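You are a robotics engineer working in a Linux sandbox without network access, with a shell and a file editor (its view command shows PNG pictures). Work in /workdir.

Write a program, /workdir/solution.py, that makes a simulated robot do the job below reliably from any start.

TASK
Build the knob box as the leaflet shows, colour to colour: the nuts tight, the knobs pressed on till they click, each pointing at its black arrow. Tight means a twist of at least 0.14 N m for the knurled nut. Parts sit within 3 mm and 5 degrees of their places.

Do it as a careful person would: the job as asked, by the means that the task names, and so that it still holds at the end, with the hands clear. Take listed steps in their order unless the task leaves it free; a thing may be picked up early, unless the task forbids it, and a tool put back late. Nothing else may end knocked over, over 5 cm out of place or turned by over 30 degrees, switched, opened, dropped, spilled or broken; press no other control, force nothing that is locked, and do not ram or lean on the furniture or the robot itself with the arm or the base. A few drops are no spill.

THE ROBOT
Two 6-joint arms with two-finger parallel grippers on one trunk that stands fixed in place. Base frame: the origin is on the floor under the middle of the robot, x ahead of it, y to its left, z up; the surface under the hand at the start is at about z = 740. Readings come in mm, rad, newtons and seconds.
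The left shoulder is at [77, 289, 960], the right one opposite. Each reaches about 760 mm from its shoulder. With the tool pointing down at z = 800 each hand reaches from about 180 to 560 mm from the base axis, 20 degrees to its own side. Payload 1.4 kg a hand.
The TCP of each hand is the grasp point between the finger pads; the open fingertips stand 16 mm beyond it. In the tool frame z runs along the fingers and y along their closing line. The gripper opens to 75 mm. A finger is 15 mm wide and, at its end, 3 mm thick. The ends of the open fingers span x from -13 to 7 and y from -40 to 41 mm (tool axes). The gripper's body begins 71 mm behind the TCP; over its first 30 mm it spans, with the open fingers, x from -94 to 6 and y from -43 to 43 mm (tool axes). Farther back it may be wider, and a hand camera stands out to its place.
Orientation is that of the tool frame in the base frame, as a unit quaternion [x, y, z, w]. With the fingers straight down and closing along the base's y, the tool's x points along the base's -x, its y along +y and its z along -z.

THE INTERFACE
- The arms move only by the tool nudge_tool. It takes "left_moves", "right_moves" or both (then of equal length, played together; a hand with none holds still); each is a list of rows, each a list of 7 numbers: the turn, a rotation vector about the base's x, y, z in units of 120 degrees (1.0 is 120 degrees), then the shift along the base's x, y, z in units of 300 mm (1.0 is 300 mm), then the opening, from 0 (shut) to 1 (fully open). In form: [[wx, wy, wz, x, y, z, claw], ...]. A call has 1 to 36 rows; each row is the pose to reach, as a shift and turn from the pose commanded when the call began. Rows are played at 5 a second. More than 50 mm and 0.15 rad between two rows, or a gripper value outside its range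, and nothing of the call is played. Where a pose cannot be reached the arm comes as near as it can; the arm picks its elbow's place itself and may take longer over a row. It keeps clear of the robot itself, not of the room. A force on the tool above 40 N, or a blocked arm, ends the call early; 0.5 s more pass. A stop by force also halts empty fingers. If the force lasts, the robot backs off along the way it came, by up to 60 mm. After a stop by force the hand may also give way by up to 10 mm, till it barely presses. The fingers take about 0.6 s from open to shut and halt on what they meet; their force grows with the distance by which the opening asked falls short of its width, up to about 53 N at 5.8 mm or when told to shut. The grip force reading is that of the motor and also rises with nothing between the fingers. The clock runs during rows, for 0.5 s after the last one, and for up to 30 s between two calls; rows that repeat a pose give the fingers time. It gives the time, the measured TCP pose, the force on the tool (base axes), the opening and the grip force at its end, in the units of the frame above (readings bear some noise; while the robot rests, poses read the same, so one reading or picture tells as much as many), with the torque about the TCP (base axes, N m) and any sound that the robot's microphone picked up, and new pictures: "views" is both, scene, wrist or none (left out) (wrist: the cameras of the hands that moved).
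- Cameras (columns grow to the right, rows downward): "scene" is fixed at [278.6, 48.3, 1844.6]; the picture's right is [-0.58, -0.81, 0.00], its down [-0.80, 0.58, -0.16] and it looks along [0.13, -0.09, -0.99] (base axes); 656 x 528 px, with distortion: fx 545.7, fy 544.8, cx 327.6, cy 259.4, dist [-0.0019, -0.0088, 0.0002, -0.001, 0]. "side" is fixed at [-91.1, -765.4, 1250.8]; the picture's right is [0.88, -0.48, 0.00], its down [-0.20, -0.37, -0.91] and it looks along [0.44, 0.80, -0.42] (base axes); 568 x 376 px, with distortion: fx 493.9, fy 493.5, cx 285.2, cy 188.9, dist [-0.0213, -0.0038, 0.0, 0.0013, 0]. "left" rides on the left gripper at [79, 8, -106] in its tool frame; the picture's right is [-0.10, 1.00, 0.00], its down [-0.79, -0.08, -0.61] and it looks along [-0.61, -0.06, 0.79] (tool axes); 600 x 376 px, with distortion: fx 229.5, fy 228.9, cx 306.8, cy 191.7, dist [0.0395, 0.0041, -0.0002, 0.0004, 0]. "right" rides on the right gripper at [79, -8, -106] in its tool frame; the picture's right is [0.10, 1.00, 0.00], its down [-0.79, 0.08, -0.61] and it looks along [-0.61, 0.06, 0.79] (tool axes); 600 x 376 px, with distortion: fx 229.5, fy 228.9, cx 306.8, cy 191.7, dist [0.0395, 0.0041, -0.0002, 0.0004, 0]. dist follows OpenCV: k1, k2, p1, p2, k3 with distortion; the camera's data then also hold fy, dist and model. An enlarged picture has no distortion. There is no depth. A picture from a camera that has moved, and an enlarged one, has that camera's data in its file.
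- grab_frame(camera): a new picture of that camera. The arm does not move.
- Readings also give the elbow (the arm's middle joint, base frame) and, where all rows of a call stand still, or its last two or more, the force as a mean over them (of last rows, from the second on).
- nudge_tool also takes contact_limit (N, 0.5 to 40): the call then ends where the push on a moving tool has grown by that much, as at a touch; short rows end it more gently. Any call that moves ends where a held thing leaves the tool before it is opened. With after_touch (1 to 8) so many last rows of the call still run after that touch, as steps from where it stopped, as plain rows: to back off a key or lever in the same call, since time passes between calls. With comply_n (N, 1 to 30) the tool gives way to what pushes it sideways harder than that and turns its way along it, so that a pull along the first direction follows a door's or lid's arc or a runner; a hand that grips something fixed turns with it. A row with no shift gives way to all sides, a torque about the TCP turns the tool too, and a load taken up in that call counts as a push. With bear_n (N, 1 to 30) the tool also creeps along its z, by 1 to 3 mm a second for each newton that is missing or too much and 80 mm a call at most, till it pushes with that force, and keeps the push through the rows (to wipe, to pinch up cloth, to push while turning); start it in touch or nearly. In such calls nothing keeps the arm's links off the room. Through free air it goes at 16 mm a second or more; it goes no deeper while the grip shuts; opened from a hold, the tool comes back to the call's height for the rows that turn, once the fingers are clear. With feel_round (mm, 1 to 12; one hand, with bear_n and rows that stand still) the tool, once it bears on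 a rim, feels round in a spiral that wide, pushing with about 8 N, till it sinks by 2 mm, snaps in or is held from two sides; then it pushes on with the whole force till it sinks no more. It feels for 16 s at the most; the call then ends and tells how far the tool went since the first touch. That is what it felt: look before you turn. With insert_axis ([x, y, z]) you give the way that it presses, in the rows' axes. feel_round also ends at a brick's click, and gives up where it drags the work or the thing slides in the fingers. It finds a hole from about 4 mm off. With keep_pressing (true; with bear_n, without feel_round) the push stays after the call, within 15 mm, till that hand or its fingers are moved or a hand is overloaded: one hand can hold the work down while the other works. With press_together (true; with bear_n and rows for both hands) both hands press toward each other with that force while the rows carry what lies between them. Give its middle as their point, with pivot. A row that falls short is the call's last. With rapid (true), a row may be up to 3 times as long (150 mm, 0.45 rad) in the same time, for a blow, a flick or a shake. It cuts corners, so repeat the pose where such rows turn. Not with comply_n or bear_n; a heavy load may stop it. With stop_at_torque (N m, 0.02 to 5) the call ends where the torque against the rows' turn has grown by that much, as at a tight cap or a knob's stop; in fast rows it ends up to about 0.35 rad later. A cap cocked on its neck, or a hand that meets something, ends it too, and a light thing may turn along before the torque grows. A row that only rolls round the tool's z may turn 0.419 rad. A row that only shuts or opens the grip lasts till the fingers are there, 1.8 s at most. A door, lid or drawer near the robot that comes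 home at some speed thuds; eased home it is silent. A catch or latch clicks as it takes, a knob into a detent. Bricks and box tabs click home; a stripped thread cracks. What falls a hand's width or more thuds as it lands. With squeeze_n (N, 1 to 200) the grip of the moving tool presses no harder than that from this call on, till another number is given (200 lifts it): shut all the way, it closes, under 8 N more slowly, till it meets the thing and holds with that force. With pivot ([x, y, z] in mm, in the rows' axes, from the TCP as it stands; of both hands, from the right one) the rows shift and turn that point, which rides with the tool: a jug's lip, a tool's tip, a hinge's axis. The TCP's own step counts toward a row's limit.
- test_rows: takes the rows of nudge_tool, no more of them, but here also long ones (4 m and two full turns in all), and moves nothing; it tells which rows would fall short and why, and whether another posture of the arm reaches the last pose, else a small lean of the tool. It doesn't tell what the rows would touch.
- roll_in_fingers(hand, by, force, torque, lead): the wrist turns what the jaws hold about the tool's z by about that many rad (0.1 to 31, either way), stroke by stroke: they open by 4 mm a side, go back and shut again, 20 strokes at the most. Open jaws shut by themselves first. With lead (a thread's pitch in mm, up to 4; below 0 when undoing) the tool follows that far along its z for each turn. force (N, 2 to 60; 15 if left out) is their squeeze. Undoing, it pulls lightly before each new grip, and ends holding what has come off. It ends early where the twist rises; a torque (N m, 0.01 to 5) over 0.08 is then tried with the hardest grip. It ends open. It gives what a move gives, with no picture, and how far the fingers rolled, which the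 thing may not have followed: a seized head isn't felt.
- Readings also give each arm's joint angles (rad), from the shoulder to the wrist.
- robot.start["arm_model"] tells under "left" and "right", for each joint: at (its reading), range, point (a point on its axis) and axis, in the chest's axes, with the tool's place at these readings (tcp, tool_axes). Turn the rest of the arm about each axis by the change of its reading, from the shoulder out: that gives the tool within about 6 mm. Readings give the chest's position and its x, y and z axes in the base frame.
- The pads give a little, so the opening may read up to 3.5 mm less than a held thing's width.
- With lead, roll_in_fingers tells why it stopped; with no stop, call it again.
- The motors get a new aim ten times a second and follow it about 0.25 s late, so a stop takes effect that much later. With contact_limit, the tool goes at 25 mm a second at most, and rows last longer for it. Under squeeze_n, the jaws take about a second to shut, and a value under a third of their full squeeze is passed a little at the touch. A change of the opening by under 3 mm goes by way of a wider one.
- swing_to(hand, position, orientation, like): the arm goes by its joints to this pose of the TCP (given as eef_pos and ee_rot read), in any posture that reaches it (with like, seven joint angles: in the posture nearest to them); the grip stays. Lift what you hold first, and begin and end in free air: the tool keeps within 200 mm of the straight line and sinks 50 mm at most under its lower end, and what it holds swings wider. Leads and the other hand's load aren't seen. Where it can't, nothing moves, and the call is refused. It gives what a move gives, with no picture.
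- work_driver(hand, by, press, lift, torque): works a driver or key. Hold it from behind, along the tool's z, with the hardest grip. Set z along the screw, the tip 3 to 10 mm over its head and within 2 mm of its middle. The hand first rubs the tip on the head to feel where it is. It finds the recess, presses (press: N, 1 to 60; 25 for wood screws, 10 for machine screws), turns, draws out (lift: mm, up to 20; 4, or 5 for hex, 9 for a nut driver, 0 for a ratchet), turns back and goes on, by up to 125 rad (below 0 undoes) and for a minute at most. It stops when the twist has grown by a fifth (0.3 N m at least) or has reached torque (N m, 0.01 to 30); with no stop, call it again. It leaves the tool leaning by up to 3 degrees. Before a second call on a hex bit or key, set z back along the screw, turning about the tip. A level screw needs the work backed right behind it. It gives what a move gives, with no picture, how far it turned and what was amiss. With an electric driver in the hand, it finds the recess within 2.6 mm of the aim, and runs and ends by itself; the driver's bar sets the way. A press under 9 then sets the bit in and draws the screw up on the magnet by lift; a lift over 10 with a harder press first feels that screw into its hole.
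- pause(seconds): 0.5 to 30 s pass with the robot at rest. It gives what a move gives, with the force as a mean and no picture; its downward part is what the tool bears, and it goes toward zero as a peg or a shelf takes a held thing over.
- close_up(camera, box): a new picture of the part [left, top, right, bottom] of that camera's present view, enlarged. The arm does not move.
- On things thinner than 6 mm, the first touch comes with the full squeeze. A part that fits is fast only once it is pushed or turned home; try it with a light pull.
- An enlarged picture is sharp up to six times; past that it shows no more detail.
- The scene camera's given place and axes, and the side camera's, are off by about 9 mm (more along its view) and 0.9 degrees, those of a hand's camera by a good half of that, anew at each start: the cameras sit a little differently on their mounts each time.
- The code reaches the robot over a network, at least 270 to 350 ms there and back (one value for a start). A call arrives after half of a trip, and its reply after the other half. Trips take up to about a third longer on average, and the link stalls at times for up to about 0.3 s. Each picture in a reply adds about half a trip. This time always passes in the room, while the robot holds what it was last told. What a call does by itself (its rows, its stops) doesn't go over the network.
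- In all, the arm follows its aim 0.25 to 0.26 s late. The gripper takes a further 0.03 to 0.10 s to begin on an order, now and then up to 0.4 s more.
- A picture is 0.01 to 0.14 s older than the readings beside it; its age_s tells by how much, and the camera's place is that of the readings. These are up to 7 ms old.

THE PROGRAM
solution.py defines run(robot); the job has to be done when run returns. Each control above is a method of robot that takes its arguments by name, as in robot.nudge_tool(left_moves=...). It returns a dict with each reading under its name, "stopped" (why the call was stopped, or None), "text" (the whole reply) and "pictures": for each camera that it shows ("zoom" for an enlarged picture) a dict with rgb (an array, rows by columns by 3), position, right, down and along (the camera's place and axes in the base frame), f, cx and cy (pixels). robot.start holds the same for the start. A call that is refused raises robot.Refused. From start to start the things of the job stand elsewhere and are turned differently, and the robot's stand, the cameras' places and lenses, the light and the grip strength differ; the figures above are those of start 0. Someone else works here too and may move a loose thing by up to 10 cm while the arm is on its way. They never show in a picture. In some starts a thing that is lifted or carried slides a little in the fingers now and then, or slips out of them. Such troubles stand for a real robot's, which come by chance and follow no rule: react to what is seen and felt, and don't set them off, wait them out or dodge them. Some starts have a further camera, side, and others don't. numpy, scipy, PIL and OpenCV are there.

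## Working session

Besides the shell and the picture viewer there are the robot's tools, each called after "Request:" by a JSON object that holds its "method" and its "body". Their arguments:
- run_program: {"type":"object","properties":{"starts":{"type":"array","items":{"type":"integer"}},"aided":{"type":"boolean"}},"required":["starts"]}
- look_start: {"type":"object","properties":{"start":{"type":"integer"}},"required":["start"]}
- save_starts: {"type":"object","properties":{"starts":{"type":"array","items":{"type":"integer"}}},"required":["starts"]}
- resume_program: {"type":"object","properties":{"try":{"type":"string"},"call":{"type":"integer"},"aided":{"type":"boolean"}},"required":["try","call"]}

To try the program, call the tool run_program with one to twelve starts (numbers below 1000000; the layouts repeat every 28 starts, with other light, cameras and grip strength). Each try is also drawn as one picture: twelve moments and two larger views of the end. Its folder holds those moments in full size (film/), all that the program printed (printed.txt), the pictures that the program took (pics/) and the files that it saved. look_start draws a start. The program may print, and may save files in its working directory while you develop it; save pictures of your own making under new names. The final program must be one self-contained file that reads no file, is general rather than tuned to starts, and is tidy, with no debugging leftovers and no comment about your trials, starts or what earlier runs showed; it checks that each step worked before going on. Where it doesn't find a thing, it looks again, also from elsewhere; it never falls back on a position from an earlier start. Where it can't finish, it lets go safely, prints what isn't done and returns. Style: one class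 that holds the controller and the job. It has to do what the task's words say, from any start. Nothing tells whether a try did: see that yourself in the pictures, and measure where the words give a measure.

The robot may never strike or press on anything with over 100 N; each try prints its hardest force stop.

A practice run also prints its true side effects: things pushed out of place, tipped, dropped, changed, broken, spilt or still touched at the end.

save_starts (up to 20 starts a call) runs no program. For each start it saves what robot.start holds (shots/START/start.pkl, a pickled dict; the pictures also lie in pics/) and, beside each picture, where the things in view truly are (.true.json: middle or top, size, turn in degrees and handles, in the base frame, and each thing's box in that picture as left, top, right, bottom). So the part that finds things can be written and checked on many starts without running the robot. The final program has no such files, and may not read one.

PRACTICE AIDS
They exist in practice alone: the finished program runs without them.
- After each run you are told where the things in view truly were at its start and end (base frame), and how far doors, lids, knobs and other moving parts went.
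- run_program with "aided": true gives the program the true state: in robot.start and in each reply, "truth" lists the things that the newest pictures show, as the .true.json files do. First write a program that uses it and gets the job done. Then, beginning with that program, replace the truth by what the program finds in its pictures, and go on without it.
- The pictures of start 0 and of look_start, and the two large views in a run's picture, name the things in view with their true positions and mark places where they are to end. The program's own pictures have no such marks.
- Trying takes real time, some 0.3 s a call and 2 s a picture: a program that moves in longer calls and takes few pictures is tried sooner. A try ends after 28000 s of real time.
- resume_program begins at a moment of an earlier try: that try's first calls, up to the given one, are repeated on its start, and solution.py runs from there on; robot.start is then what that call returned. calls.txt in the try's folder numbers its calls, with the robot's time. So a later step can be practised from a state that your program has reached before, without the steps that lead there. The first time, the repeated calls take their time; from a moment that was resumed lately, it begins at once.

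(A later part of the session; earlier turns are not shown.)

```bash
cd /workdir && ls && wc -l src/*.py dev/*.py && cat src/a_geom.py src/b_shapes.py
```

```text
build.sh
dev
dry.py
ed.py
lg
mont.py
pics
runs
shots
solution.py
src
start0
tmp
  113 src/a_geom.py
  221 src/b_shapes.py
  176 src/c_fit.py
  132 src/d_find.py
   87 src/e_kin.py
  188 src/f_motion.py
  150 src/g_see.py
  125 src/h_plan.py
  114 src/i_job.py
   26 dev/common.py
   49 dev/dbg.py
   30 dev/e1.py
   42 dev/e2.py
   44 dev/e3.py
   42 dev/e4.py
   44 dev/e5.py
  100 dev/harness.py
   79 dev/kin.py
   54 dev/shapes0.py
   44 dev/x1.py
   19 dev/x2.py
   13 dev/x3.py
 1892 total
"""Builds the knob box: case, potentiometers, panel, nuts and knobs.

Lengths are in mm, angles in rad. A pose is a 4 x 4 matrix. Every part is
found by fitting its shape to enlarged pictures, and every step is checked
the same way before the next one begins.
"""
from functools import cache
from itertools import product
from types import SimpleNamespace as Record

import cv2
import numpy as np
from numpy.linalg import inv, norm
from scipy.optimize import least_squares
from scipy.spatial import ConvexHull
from scipy.spatial.transform import Rotation

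# ---------------------------------------------------------------- geometry

X, Y, Z = np.eye(3)
DEG = np.pi / 180
DOWN = np.diag([-1.0, 1.0, -1.0])


def unit(v):
    return v / np.maximum(norm(v, axis=-1, keepdims=True), 1e-9)


def rot(vector):
    return Rotation.from_rotvec(vector).as_matrix()


def rotvec(matrix):
    return Rotation.from_matrix(matrix).as_rotvec()


def wrap(angle):
    return (angle + np.pi) % (2 * np.pi) - np.pi


def pose(rotation=np.eye(3), position=(0, 0, 0)):
    result = np.eye(4)
    result[:3, :3], result[:3, 3] = rotation, position
    return result


def shift(x, y, z):
    return pose(position=(x, y, z))


def turn(vector):
    return pose(rot(vector))


def apply(frame, points):
    return np.asarray(points, float) @ frame[:3, :3].T + frame[:3, 3]


def moved(frame, step):
    """The pose shifted by step[:3] and turned about itself by step[3:]."""
    return pose(rot(step[3:]) @ frame[:3, :3], frame[:3, 3] + step[:3])


def gap(goal, frame):
    """The step that moves frame to goal."""
    return np.r_[goal[:3, 3] - frame[:3, 3],
                 rotvec(goal[:3, :3] @ frame[:3, :3].T)]


def swing(a, b):
    """The least rotation that takes direction a to direction b."""
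    axis = np.cross(a, b)
    angle = np.arctan2(norm(axis), a @ b)
    return rot(unit(axis if norm(axis) > 1e-6 else np.cross(a, a[::-1] + Y))
               * angle)


def tilt_of(frame):
    return np.arccos(np.clip(frame[2, 2], -1, 1))


def yaw_of(frame):
    level = swing(frame[:3, 2], Z) @ frame[:3, 0]
    return np.arctan2(level[1], level[0])


def levelled(frame):
    return pose(rot(Z * yaw_of(frame)), frame[:3, 3])


def lifted(frame, height):
    return shift(0, 0, height) @ frame


def is_near(a, b, distance, angle):
    step = gap(a, b)
    return norm(step[:3]) < distance and norm(step[3:]) < angle * DEG


def eased(length):
    """Shares of a way that is so many rows long, gentle at both ends."""
    rows = np.arange(1, int(length) + 4)
    pace = np.minimum(np.minimum(rows, rows[::-1]), 3)
    return np.cumsum(pace) / pace.sum()


def rows_for(step):
    return max(norm(step[:3]) / 42, norm(step[3:]) / 0.13)


def straight(start, goal):
    step = gap(goal, start)
    return [moved(start, step * share) for share in eased(rows_for(step))]


# ------------------------------------------------------- the kit's shapes

TABLE, BOARD_TOP, RAIL_TOP = 740.0, 749.0, 757.0
COLOURS = ('red', 'yellow', 'green', 'blue')
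SEATS = {colour: (56.0 * i - 84, 3.0) for i, colour in enumerate(COLOURS)}
# Height of each kind's underside in the finished box, over the case's foot.
LEVELS = {'case': 0.0, 'pot': 8.5, 'panel': 23.0, 'nut': 26.0, 'knob': 35.0}
# How far the hand may lean (degrees) when it puts each kind in its place.
LEANS = {'case': (-30, 50), 'pot': (-10, 34), 'panel': (-30, 50),
         'nut': (0, 0), 'knob': (0, 10)}
TIP, OPEN = 14.5, 75.0


def arc(x, y, z, radius, count, start=0.0, end=2 * np.pi):
    """Edge points on a level arc, as rows of position and direction."""
    a = start + (end - start) * (np.arange(count) + 0.5) / count
    return np.c_[x + radius * np.cos(a), y + radius * np.sin(a), z + 0 * a,
                 -np.sin(a), np.cos(a), 0 * a]


def lines(corners, counts):
    corners = np.array(corners, float)
    return np.vstack([np.c_[a + np.outer((np.arange(n) + 0.5) / n, b - a),
                            np.tile(unit(b - a), (n, 1))]
                      for a, b, n in zip(corners, corners[1:], counts)])


def oblong(x0, x1, y0, y1, z, nx, ny):
    return lines([(x0, y0, z), (x1, y0, z), (x1, y1, z), (x0, y1, z),
                  (x0, y0, z)], [nx, ny, nx, ny])


def block(x0, x1, y0, y1, z0, z1, paint=''):
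    return Record(low=(x0, y0, z0), high=(x1, y1, z1), radius=0, bore=0,
                  paint=paint, flank=0)


def drum(radius, z0, z1, paint='', flank=0, bore=0):
    """An upright cylinder with so many edge points on either flank."""
    return Record(low=(-radius, -radius, z0), high=(radius, radius, z1),
                  radius=radius, bore=bore, paint=paint, flank=flank)


def walls(x0, x1, y0, y1, z0, z1, thick, paint=''):
    return [block(x0, x1, y0, y0 + thick, z0, z1, paint),
            block(x0, x1, y1 - thick, y1, z0, z1, paint),
            block(x0, x0 + thick, y0, y1, z0, z1, paint),
            block(x1 - thick, x1, y0, y1, z0, z1, paint)]


def form_of(edges, solids):
    """A shape: the edges that it shows and the solids that it is made of."""
    form = Record(edges=np.vstack(edges), solids=solids,
                  paints=[solid.paint for solid in solids])
    for key in ('low', 'high', 'radius', 'bore'):
        setattr(form, key, np.array([getattr(s, key) for s in solids], float))
    form.centres = (form.low + form.high)[:, :2] / 2
    form.middle = (form.low.min(axis=0) + form.high.max(axis=0)) / 2
    form.reach = norm(form.high.max(axis=0) - form.middle)
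    form.skin = np.vstack([
        arc(*centre, z, s.radius, 16) if s.radius else
        oblong(s.low[0], s.high[0], s.low[1], s.high[1], z,
               *(2 + np.subtract(s.high, s.low)[:2] // 8).astype(int))
        for s, centre in zip(solids, form.centres)
        for z in (s.low[2], s.high[2])])[:, :3]
    return form


def joined(forms, offsets):
    """One shape made of several, each shifted by its offset."""
    pairs = list(zip(forms, offsets))
    return form_of(
        [form.edges + np.r_[offset, 0, 0, 0] for form, offset in pairs],
        [Record(**vars(s) | {'low': s.low + offset, 'high': s.high + offset})
         for form, offset in pairs for s in form.solids])


def board_form():
    return form_of([oblong(-350, 350, -150, 150, 9, 100, 40)],
                   [block(-350, 350, -150, 150, 0, 9)]
                   + [block(x - 4, x + 4, -50, 26, 9, 17) for x in (-56, 56)])


def case_form():
    edges = [oblong(d - 114, 114 - d, d - 30, 30 - d, 23, 50, 12)
             for d in (0, 2.5)]
    solids = [block(-114, 114, -30, 30, 0, 9),
              *walls(-114, 114, -30, 30, 0, 23, 2.5)]
    for colour, (x, y) in SEATS.items():
        edges += [oblong(x - 15.35 + d, x + 15.35 - d, d - 21.45, 18.45 - d,
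                         z, 9, 12)
                  for d, z in ((0, 15.1), (1.4, 15.1), (3.1, 13.1))]
        edges += [arc(x, y, 9, 11.65, 48), arc(x, y, 9, 3.35, 20)]
        solids += walls(x - 15.35, x + 15.35, -21.45, 18.45, 9, 15.1, 2, colour)
    return form_of(edges, solids)


def panel_form():
    edges = [oblong(-113, 113, -29, 29, z, 40, 10) for z in (0, 3)]
    solids = [block(-113, 113, -29, 29, 0, 2.9)]
    for colour, (x, y) in SEATS.items():
        edges += [arc(x, y, 3, radius, 36, -42 * DEG, 222 * DEG)
                  for radius in (15.65, 18.35)]
        edges += [arc(x, y, 3, 4.85, 20),
                  lines([(x - 3.6, 28.4, 3), (x, 22.2, 3), (x + 3.6, 28.4, 3)],
                        [4, 4])]
        solids += [block(x + dx - wide, x + dx + wide, y + dy - 8 + wide,
                         y + dy + 8 - wide, 2, 3, colour)
                   for dx, dy, wide in ((-16.6, 0, 1.5), (16.6, 0, 1.5),
                                        (0, 16.6, 6.5))]
    return form_of(edges, solids)


def pot_form(colour):
    edges = [arc(0, 0, z, radius, count) for z, radius, count in (
        (0, 12, 40), (13.8, 12, 40), (14.9, 10.95, 64), (14.9, 4.5, 20),
        (24.6, 2.9, 16), (37.8, 2.9, 12), (40, 2, 12))]
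    edges += [lines([(-11, -6, z), (-11, -21, z), (11, -21, z), (11, -6, z)],
                    [10, 14, 10]) for z in (0, 12.55)]
    edges += [lines([(x, -21, 0), (x, -21, 12.5)], [6]) for x in (-11, 11)]
    edges += [oblong(x - 1.3, x + 1.3, -20.3, -14, 12.85, 1, 3)
              for x in (-7, 0, 7)]
    return form_of(edges, [
        drum(12, 0, 13.8, '', 8), drum(10.95, 13, 14.9, colour),
        drum(4.5, 14.9, 24, '', 7), drum(2.9, 24, 39, colour, 14),
        block(-11, 11, -21, -5, 0, 12.55, 'brown')])


def nut_form():
    edges = [arc(0, 0, z, radius, 48) for z in (0, 8) for radius in (10.5, 4.74)]
    return form_of(edges, [drum(10.5, 0, 8, 'brass', 8, 4.74)])


def knob_form(colour):
    edges = [arc(0, 0, z, radius, 56)
             for z, radius in ((18, 10.68), (16.6, 11.82), (0, 11.7))]
    edges.append(lines([(-1.2, 10.5, 18.1), (-1.2, 0.9, 18.1),
                        (1.2, 0.9, 18.1), (1.2, 10.5, 18.1)], [16, 3, 16]))
    return form_of(edges, [drum(11.75, 0, 16.6, colour, 14),
                           drum(10.68, 16, 18, colour)])


def finger_outline(width, side):
    """A finger's corners in the tool frame, from its back round its tip."""
    profile = np.array([(-60, 0, -50), (-22.1, 0, -5.5), (-5.3, 0, TIP),
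                        (5.9, 0, TIP), (5.9, 2.75, TIP), (5.9, 7.65, -12.6),
                        (5.9, 21, -44.5), (5.9, 26, -60)])
    return (profile + Y * (width / 2 + 0.1)) * (1, side, 1)


def fingers_form(width):
    edges = [lines(finger_outline(width, side)[1:-1], [20, 14, 6, 26, 26])
             for side in (-1, 1)]
    return form_of(edges, [block(-1, 1, -1, 1, -1, 1)])


@cache
def hand_skin(width):
    """Points on the gripper and its camera, in the tool frame."""
    points = []
    for z in TIP - np.array([0, 3, 6, 10, 14, 19, 25, 32, 40, 50, 60]):
        back = np.interp(z, [-45, -30, TIP], [-94, -45, -5.5])
        thick = np.interp(z, [-45, -12, TIP], [21, 7.6, 2.8])
        points += product(np.linspace(back, 6, int((6 - back) / 6) + 2),
                          [s * (width / 2 + t) for s in (-1, 1)
                           for t in (0, thick)], [z])
    points += product(np.linspace(-94, 6, 8), np.linspace(-43, 43, 7), [-60])
    for x, z in ((70, -114), (90, -99), (104, -119)):
        points += [(x, y, z) for y in (-20, -7, 7, 20)]
    return np.array(points, float)


@cache
def hand_corners(width):
    skin = hand_skin(width)
    return skin[ConvexHull(skin).vertices]


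def distance_to(form, frame, points):
    """The least distance from the points to a form's solids."""
    local = apply(inv(frame), points)
    local = local[norm(local - form.middle, axis=1) < form.reach + 40, None]
    if not len(local):
        return 40.0
    out = np.maximum(np.maximum(form.low - local, local - form.high), 0)
    side = np.where(form.radius > 0,
                    np.maximum(norm(local[..., :2], axis=-1) - form.radius, 0),
                    norm(out[..., :2], axis=-1))
    return min(np.hypot(side, out[..., 2]).min(), 40.0)


def grasp_list(kind):
    """Ways to hold a kind of part: tool poses in the part's own frame."""
    everyway = [(a, 0, 0) for a in range(0, 360, 10)]
    leans = (0, 10, 20, 27, 34, 40, 45, 50, -10, -20, -30)
    # Width, height of the fingertips, sideways tilts, (azimuth, x, y).
    families = {
        'pot': [(9, 17, [0], everyway)],
        'nut': [(21, 2, [0], everyway)],
        'knob': [(24, 5, [0], everyway)],
        'case': [(60, 8, [0], product((0, 180), (0, -25, 25), [0])),
                 (31, 10.5, [0], product((90, 270), (-28, 28), [0]))],
        'panel': [(58, -4.5, [0, -3, 3], product(
            (0, 180), (0, -14, 14, -42, 42, -56, 56, -70, 70), [0]))]}
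    grasps = []
    for width, height, tilts, places in families[kind]:
        for (azimuth, x, y), lean, tilt in product(places, leans, tilts):
            corner = np.clip(lean / 20, -1, 1) * (3 if width < 30 else 6)
            rise = (6 - abs(corner)) * abs(np.sin(lean * DEG))
            tool = (shift(x, y, height + rise) @ turn(Z * azimuth * DEG)
                    @ turn(X * tilt * DEG) @ pose(DOWN) @ turn(-Y * lean * DEG)
                    @ shift(-corner, 0, -TIP))
            cost = ((lean / (25 if lean > 0 else 15)) ** 2 + (x / 45) ** 2
                    + abs(tilt) / 2 + (width == 31))
            flips = [np.eye(4), shift(0, 0, 18) @ turn(X * np.pi)]
            grasps += [Record(tool=flip @ tool, width=width, lean=lean,
                              opening=min(width + 16, OPEN), cost=cost)
                       for flip in flips[:1 + (kind == 'knob')]]
    return grasps
```

```bash
cd /workdir && cat src/c_fit.py src/d_find.py src/e_kin.py
```

```text
# ------------------------------------------------------------ shape fitting

def view_of(picture, camera):
    """A picture as the fitting needs it; camera is its pose."""
    logs = np.log(picture['rgb'].astype(np.float32) + 16)
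    shade = logs.mean(axis=2, keepdims=True)
    return Record(rgb=picture['rgb'], camera=camera, f=picture['f'],
                  centre=np.array([picture['cx'], picture['cy']]),
                  size=np.array(logs.shape[1::-1]), hidden=None,
                  tones=1.6 * logs - 0.6 * shade, slopes={}, paints={})


def project(view, points):
    local = apply(inv(view.camera), points)
    depth = np.maximum(local[..., 2:], 1)
    return local[..., :2] / depth * view.f + view.centre


def rays(view, pixels):
    flat = (np.asarray(pixels, float) - view.centre) / view.f
    return unit(flat @ view.camera[:3, :2].T + view.camera[:3, 2])


def at_height(view, pixels, z):
    """The points of that height which the pixels show."""
    eye, way = view.camera[:3, 3], rays(view, pixels)
    return eye + way * (z - eye[2]) / np.minimum(way[..., 2:], -1e-3)


def sample(image, pixels):
    grid = pixels.astype(np.float32).reshape(len(pixels), -1, 2)
    found = cv2.remap(image, grid, None, cv2.INTER_LINEAR)
    return found.reshape(pixels.shape[:-1] + image.shape[2:])


def first_hits(form, eye, points):
    """Per ray from eye (0) to a point (1), where it enters each solid."""
    way = points - eye
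    way = np.where(np.abs(way) < 1e-9, 1e-9, way)
    enter, leave = -np.inf, np.inf
    for k in range(3):
        a = (form.low[:, k] + 0.12 - eye[k]) / way[:, k:k + 1]
        b = (form.high[:, k] - 0.12 - eye[k]) / way[:, k:k + 1]
        enter = np.maximum(enter, np.minimum(a, b))
        leave = np.minimum(leave, np.maximum(a, b))
    ray, solid = np.nonzero((enter < leave) & (form.radius > 0))
    way, start = way[ray, :2], eye[:2] - form.centres[solid]
    speed = (way ** 2).sum(axis=1)
    nearest = -(way * start).sum(axis=1) / speed
    miss = (start ** 2).sum(axis=1) - nearest ** 2 * speed
    outer, inner = (np.sqrt(np.maximum(radius[solid] ** 2 - miss, 0) / speed)
                    for radius in (form.radius - 0.12, form.bore * 1.025))
    first = np.maximum(enter[ray, solid], nearest - outer)
    enter[ray, solid] = np.where(np.abs(first - nearest) < inner,
                                 nearest + inner, first)
    leave[ray, solid] = np.minimum(leave[ray, solid], nearest + outer)
    return np.where((enter < leave) & (leave > 0), enter, np.inf)


def in_sight(view, points, covers):
    """Which points lie in the picture, behind no finger and no cover."""
    pixels = project(view, points)
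    seen = ((pixels > 3) & (pixels < view.size - 4)).all(axis=1)
    if view.hidden is not None:
        seen &= sample(view.hidden, pixels) == 0
    for form, frame in covers:
        back = inv(frame)
        hits = first_hits(form, apply(back, view.camera[:3, 3]),
                          apply(back, points[seen]))
        seen[seen] = hits.min(axis=1) >= 1
    return seen


def edges_from(form, eye):
    """The form's edges and the flanks of its drums as seen from eye."""
    edges = [form.edges]
    for solid, centre in zip(form.solids, form.centres):
        if solid.flank:
            x, y = eye[:2] - centre
            spread = np.arccos(min(solid.radius / np.hypot(x, y), 1))
            for angle in np.arctan2(y, x) + (-spread, spread):
                foot = centre + solid.radius * rot(Z * angle)[:2, 0]
                edges.append(lines([(*foot, solid.low[2]),
                                    (*foot, solid.high[2] - 1)], [solid.flank]))
    return np.vstack(edges)


def slopes_of(view, blur):
    """The structure tensor of the picture, in units of a clear edge."""
    if blur not in view.slopes:
        tones = cv2.GaussianBlur(view.tones, (0, 0), blur)
        dx = cv2.Sobel(tones, -1, 1, 0, scale=1 / 8)
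        dy = cv2.Sobel(tones, -1, 0, 1, scale=1 / 8)
        total = np.ones((1, 3))
        tensor = cv2.merge([cv2.transform(a * b, total)
                            for a, b in ((dx, dx), (dx, dy), (dy, dy))])
        grain = np.median(tensor[::5, ::5, 0] + tensor[::5, ::5, 2])
        view.slopes[blur] = tensor / np.float32(
            6 * grain + 0.003 / (1 + blur ** 2))
    return view.slopes[blur]


def edge_candidates(view, pixels, normals, reach):
    """Offsets and strengths of the picture's edges along each normal."""
    step = max(reach / 12, 0.75)
    offsets = np.arange(-reach - step, reach + 1.5 * step, step)
    tensor = sample(slopes_of(view, step),
                    pixels[:, None] + offsets[:, None] * normals[:, None])
    nx, ny = normals[:, :1], normals[:, 1:]
    across = (tensor[..., 0] * nx * nx + 2 * tensor[..., 1] * nx * ny
              + tensor[..., 2] * ny * ny)
    along = tensor[..., 0] + tensor[..., 2] - across
    level = np.sqrt(np.maximum(across - 2 * along, 0))
    before, here, after = level[:, :-2], level[:, 1:-1], level[:, 2:]
    peak = (here > before) & (here >= after)
    fine = 0.5 * (after - before) / np.maximum(2 * here - before - after, 1e-6)
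    strength = here ** 2 / (1 + here ** 2) * (here > 0.5) * peak
    strength *= np.sqrt(here / (here.max(axis=1, keepdims=True) + 1e-6))
    return offsets[1:-1] + step * fine * peak, strength


def match_edges(view, form, frame, reach, covers):
    """The visible edge points: their Jacobian and their candidates."""
    eye = view.camera[:3, 3]
    edges = edges_from(form, apply(inv(frame), eye))
    points = apply(frame, edges[:, :3])
    seen = in_sight(view, points, [(form, frame), *covers])
    if seen.sum() < 12:
        return None
    points = points[seen]
    planes = np.cross(points - eye, edges[seen, 3:] @ frame[:3, :3].T)
    normals = planes @ view.camera[:3, :2]
    length = norm(normals, axis=1, keepdims=True) + 1e-9
    depth = (points - eye) @ view.camera[:3, 2:3]
    pull = planes / length * view.f / depth
    offsets, strength = edge_candidates(view, project(view, points),
                                        normals / length, reach)
    return Record(jacobian=np.c_[pull, np.cross(points - frame[:3, 3], pull)],
                  offsets=offsets, strength=strength, seen=seen)


def fit(views, form, guess, reaches=(16, 8, 8, 4, 3), covers=(),
        slack=(20, 0.5)):
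    """Fits a form's pose to the edges in the views.

    slack tells how far from the guess the pose may lie (mm, rad). The score
    is the share of the visible edges that the pictures bear out.
    """
    frame = guess
    prior = np.diag(np.repeat(slack, 6 // len(slack)) ** -2.0)
    result = Record(pose=guess, score=0.0, count=0, weight=prior)
    for reach in reaches:
        matches = [match_edges(v, form, frame, reach, covers) for v in views]
        matches = [m for m in matches if m]
        if not matches:
            return Record(pose=guess, score=0.0, count=0, weight=prior)
        jacobian = np.vstack([m.jacobian for m in matches])
        offsets = np.vstack([m.offsets for m in matches])
        strength = np.vstack([m.strength for m in matches])
        step, home = np.zeros(6), gap(guess, frame)
        for sigma in reach * np.array([0.6, 0.5, 0.4, 0.33, 0.3, 0.3]):
            miss = offsets - (jacobian @ step)[:, None]
            votes = strength * np.exp(-0.5 * (miss / sigma) ** 2)
            shares = votes / (votes.sum(axis=1, keepdims=True) + 0.15)
            shares /= (2 * sigma) ** 2
            weight = jacobian.T * shares.sum(axis=1) @ jacobian + prior
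            step = np.linalg.solve(
                weight, jacobian.T @ (shares * offsets).sum(axis=1)
                + prior @ home)
        frame = moved(frame, step)
        close = np.sqrt(strength) * np.exp(-0.5 * (miss / 1.3) ** 2)
        result = Record(pose=frame, score=close.max(axis=1).mean(),
                        count=len(miss), weight=weight)
    return result


# ------------------------------------------------------------ shape finding

# Per paint: its hue, how far the hue may stray (degrees), least saturation.
PAINTS = {'red': (0, 15, 0.35), 'yellow': (48, 15, 0.4),
          'green': (135, 40, 0.25), 'blue': (220, 20, 0.35),
          'brown': (21, 11, 0.35), 'brass': (44, 15, 0.5)}


def paint_map(view, paint):
    """How much each pixel looks like that paint, from 0 to 1."""
    if not view.paints:
        rgb = cv2.GaussianBlur(view.rgb.astype(np.float32) + 3, (0, 0), 1)
        some = rgb[::6, ::6].reshape(-1, 3)
        vivid = 1 - some.min(axis=1) / some.max(axis=1)
        cast = np.median(unit(some[vivid <= np.quantile(vivid, 0.4)]), axis=0)
        view.paints[None] = cv2.split(cv2.cvtColor(rgb / cast,
                                                   cv2.COLOR_RGB2HSV))
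    if paint not in view.paints:
        hue, saturation, _ = view.paints[None]
        middle, stray, least = PAINTS[paint]
        off = np.abs(hue - middle)
        off = np.minimum(off, 360 - off)
        view.paints[paint] = (np.clip((stray - off) / 6 + 0.5, 0, 1)
                              * np.clip((saturation - least) * 6 + 0.5, 0, 1))
    return view.paints[paint]


def coarse_maps(view, scale, names):
    """Shrunken maps: the edges by their doubled angle, then the paints."""
    key = (scale, *names)
    if key not in view.slopes:
        xx, xy, yy = cv2.split(slopes_of(view, max(0.75, scale / 3)))
        maps = [(xx - yy) / (xx + yy + 2), 2 * xy / (xx + yy + 2)]
        maps += [paint_map(view, name) for name in names]
        width, height = view.size // scale
        view.slopes[key] = [
            cv2.resize(m[:height * scale, :width * scale], (width, height),
                       interpolation=cv2.INTER_AREA) for m in maps]
    return view.slopes[key]


def slide(view, form, frame, search, covers=()):
    """How well the form matches when slid across the picture by search mm.

    Gives the map of the match and, for each of its cells, the pixel at
    which the form's middle then lies; None if the form is out of sight.
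    """
    eye, back = view.camera[:3, 3], inv(frame)
    middle = apply(frame, form.middle)
    per_mm = view.f / max((middle - eye) @ view.camera[:3, 2], 90)
    scale = max(1, round(per_mm * (0.7 if form.reach < 50 else 1.3)))
    edges = edges_from(form, apply(back, eye))
    points = apply(frame, edges[:, :3])
    shown = first_hits(form, apply(back, eye), edges[:, :3]).min(axis=1) >= 1
    spots = (project(view, points) + 0.5) / scale
    room, span = view.size // scale, int(search * per_mm / scale)
    shown &= ((spots > -span) & (spots < room + span)).all(axis=1)
    if shown.sum() < 12:
        return None
    ways = unit(project(view, apply(frame, edges[:, :3] + edges[:, 3:] / 10))
                - project(view, points))[shown]
    low = spots[shown].min(axis=0).astype(int) - 4
    width, height = spots[shown].max(axis=0).astype(int) + 5 - low
    cells = (spots[shown] - low).astype(int)
    kernels = []
    for value in (ways[:, 1] ** 2 - ways[:, 0] ** 2,
                  -2 * ways[:, 0] * ways[:, 1]):
        kernel = np.zeros((height, width), np.float32)
        np.add.at(kernel, (cells[:, 1], cells[:, 0]), value / len(cells))
        kernels.append(cv2.GaussianBlur(kernel, (0, 0), 0.7))
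    grid = np.mgrid[:height, :width][::-1].reshape(2, -1).T
    far = eye + 3000 * rays(view, (grid + low + 0.5) * scale - 0.5)
    hits = first_hits(form, apply(back, eye), apply(back, far))
    paints = np.where(np.isfinite(hits.min(axis=1)),
                      np.array(form.paints, str)[hits.argmin(axis=1)], '')
    free = np.ones(len(grid), bool)
    for cover, place in covers:
        free &= first_hits(cover, apply(inv(place), eye), apply(
            inv(place), far)).min(axis=1) >= hits.min(axis=1)
    names = sorted({p for p in form.paints if p})
    free = free.reshape(height, width)
    masks = [(paints == name).reshape(height, width) & free for name in names]
    area = sum(mask.sum() for mask in masks) + 1
    for mask in masks:
        halo = (cv2.dilate(mask.astype(np.uint8), np.ones((7, 7))) > mask) & free
        kernel = mask - halo * mask.sum() / (halo.sum() + 1)
        kernels.append((0.6 * kernel / area).astype(np.float32))
    start = np.maximum(low - span, np.minimum(low, [-width // 2, -height // 2]))
    end = np.minimum(low + span, np.maximum(low, room - [width // 2, height // 2]))
    cut = np.float32([[1, 0, -start[0]], [0, 1, -start[1]]])
    size = tuple(int(n) for n in end - start + [width, height])
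    match = sum(cv2.matchTemplate(cv2.warpAffine(m, cut, size), k, cv2.TM_CCORR)
                for m, k in zip(coarse_maps(view, scale, names), kernels))
    steps = np.dstack(np.mgrid[:match.shape[0], :match.shape[1]][::-1])
    return match, project(view, middle) + (steps + start - low) * scale


def slid_to(view, form, frame, pixel):
    """The pose shifted across the view so that its middle shows there."""
    eye, middle = view.camera[:3, 3], apply(frame, form.middle)
    goal = eye + rays(view, pixel) * norm(middle - eye)
    return shift(*(goal - middle)) @ frame


def find(view, form, guesses, search, covers=(), slack=(12, 0.2), tries=3):
    """The best fit of a form near one of the guessed poses."""
    starts = []
    for guess in guesses:
        slid = slide(view, form, guess, search, covers)
        if slid:
            best = np.unravel_index(slid[0].argmax(), slid[0].shape)
            starts.append((slid[0][best],
                           slid_to(view, form, guess, slid[1][best])))
    best = Record(pose=guesses[0], score=0.0, match=0.0, count=0)
    for _, start in sorted(starts, key=lambda s: -s[0])[:tries]:
        per_mm = view.f / norm(apply(start, form.middle) - view.camera[:3, 3])
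        for widest in (3.2 * per_mm, 1.5 * per_mm):
            reaches = [r for r in (24, 16, 12, 9, 6, 6) if r <= widest]
            found = fit([view], form, start, reaches + [4, 4, 3], covers, slack)
            slid = slide(view, form, found.pose, 0, covers)
            found.match = float(slid[0].max()) if slid else 0.0
            strayed = norm(gap(found.pose, start)[3:]) > 0.6
            if not strayed and (found.score + found.match
                                > best.score + best.match):
                best = found
    return best


def is_good(found):
    return found.score > 0.5 and found.score + found.match > 1.15


# --------------------------------------------------------------- kinematics

JOINTS = [0, 1, 3, 4, 5, 6]
# Per joint: how far it trails its command, and the play behind its encoder.
FRICTION = np.array([3.5, 12, 8, 7, 7, 6]) / 1000
PLAY = np.array([3, 0, 0, 0, 1.5, 1.5]) / 1000


def chain_of(model, chest):
    """An arm's measures. Its links lie in one plane, as complex numbers."""
    at, limits, points, axes = (np.array(model[key], float)[JOINTS]
                                for key in ('at', 'range', 'point', 'axis'))
    tool = pose(np.array(model['tool_axes']).T, model['tcp'])
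    outward, ahead = np.cross(axes[1], Z), tool[:3, 2]
    wrist = points[4] + axes[4] * (axes[4] @ (points[5] - points[4]))
    plane = outward + 1j * Z
    pitch = ahead @ plane / abs(ahead @ plane)
    hinge = unit(np.cross(axes[1], ahead)) @ tool[:3, :3]
    return Record(
        at=at, limits=limits, foot=points[0] + chest, pitch=pitch,
        links=np.diff(np.vstack([points[:4], wrist]) @ plane),
        wrist=apply(inv(tool), wrist),
        angles=np.array([np.arctan2(outward[1], outward[0]),
                         np.arcsin(ahead @ axes[1]),
                         np.arctan2(hinge[1], hinge[0])]),
        signs=np.sign([axes[0, 2], np.cross(axes[4], ahead) @ axes[1],
                       -axes[5] @ ahead]))


def forward(chain, joints):
    """The tool's pose for joint angles; both may be stacked."""
    change = np.asarray(joints) - chain.at
    angles = chain.angles + chain.signs * change[..., [0, 4, 5]]
    heading, side, roll = np.split(angles, 3, axis=-1)
    turns = np.exp(-1j * np.cumsum(change[..., 1:4], axis=-1))
    wrist = (chain.links[0] + turns @ chain.links[1:])[..., None]
    pitch = chain.pitch * turns[..., 2:]
    outward = np.cos(heading) * X + np.sin(heading) * Y
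    normal = np.cos(heading) * Y - np.sin(heading) * X
    ahead = (np.cos(side) * (pitch.real * outward + pitch.imag * Z)
             + np.sin(side) * normal)
    hinge = pitch.imag * outward - pitch.real * Z
    first = np.cos(roll) * hinge - np.sin(roll) * np.cross(ahead, hinge)
    tool = np.zeros(change.shape[:-1] + (4, 4))
    tool[..., :3, :3] = np.stack([first, np.cross(ahead, first), ahead], -1)
    tool[..., :3, 3] = (chain.foot + wrist.real * outward + wrist.imag * Z
                        - tool[..., :3, :3] @ chain.wrist)
    tool[..., 3, 3] = 1
    return tool


def inverse(chain, tool):
    """Joint angles for tool poses, and how far these are from a limit."""
    ahead = tool[..., :3, 2]
    wrist = tool[..., :3, :3] @ chain.wrist + tool[..., :3, 3] - chain.foot
    outward = unit(wrist * (1, 1, 0))
    normal, plane = np.cross(Z, outward), outward + 1j * Z
    pitch = -np.angle((ahead * plane).sum(-1) / chain.pitch)
    shoulder, upper, fore, last = chain.links
    span = (wrist * plane).sum(-1) - shoulder - last * np.exp(-1j * pitch)
    cosine = ((abs(span) ** 2 - abs(upper) ** 2 - abs(fore) ** 2)
              / (2 * abs(upper * fore)))
    bend = np.arccos(np.clip(cosine, -1, 1))
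    elbow = bend + np.angle(fore / upper)
    lift = -np.angle(span / (upper + fore * np.exp(-1j * elbow)))
    hinge = np.cross(normal, ahead)
    angles = np.stack([np.arctan2(outward[..., 1], outward[..., 0]),
                       np.arcsin(np.clip((ahead * normal).sum(-1), -1, 1)),
                       np.arctan2((hinge * tool[..., :3, 1]).sum(-1),
                                  (hinge * tool[..., :3, 0]).sum(-1))], -1)
    joints = np.empty(wrist.shape[:-1] + (6,))
    joints[..., [0, 4, 5]] = (angles - chain.angles) * chain.signs
    joints[..., 1:4] = np.stack([lift, elbow, pitch - lift - elbow], -1)
    joints = wrap(joints + chain.at)
    margin = np.minimum(joints - chain.limits[:, 0],
                        chain.limits[:, 1] - joints).min(-1)
    return joints, np.minimum(margin, (bend - 0.2) / 1.5)


def jacobian_of(chain, joints, point):
    """How a point on the tool shifts, and the tool turns, with each joint."""
    tools = forward(chain, joints + np.vstack([np.eye(6) * 1e-5, np.zeros(6)]))
    moves = tools[:6] @ inv(tools[6])
    return np.c_[moves[:, :3, :3] @ point + moves[:, :3, 3] - point,
                 rotvec(moves[:, :3, :3])].T * 1e5
```

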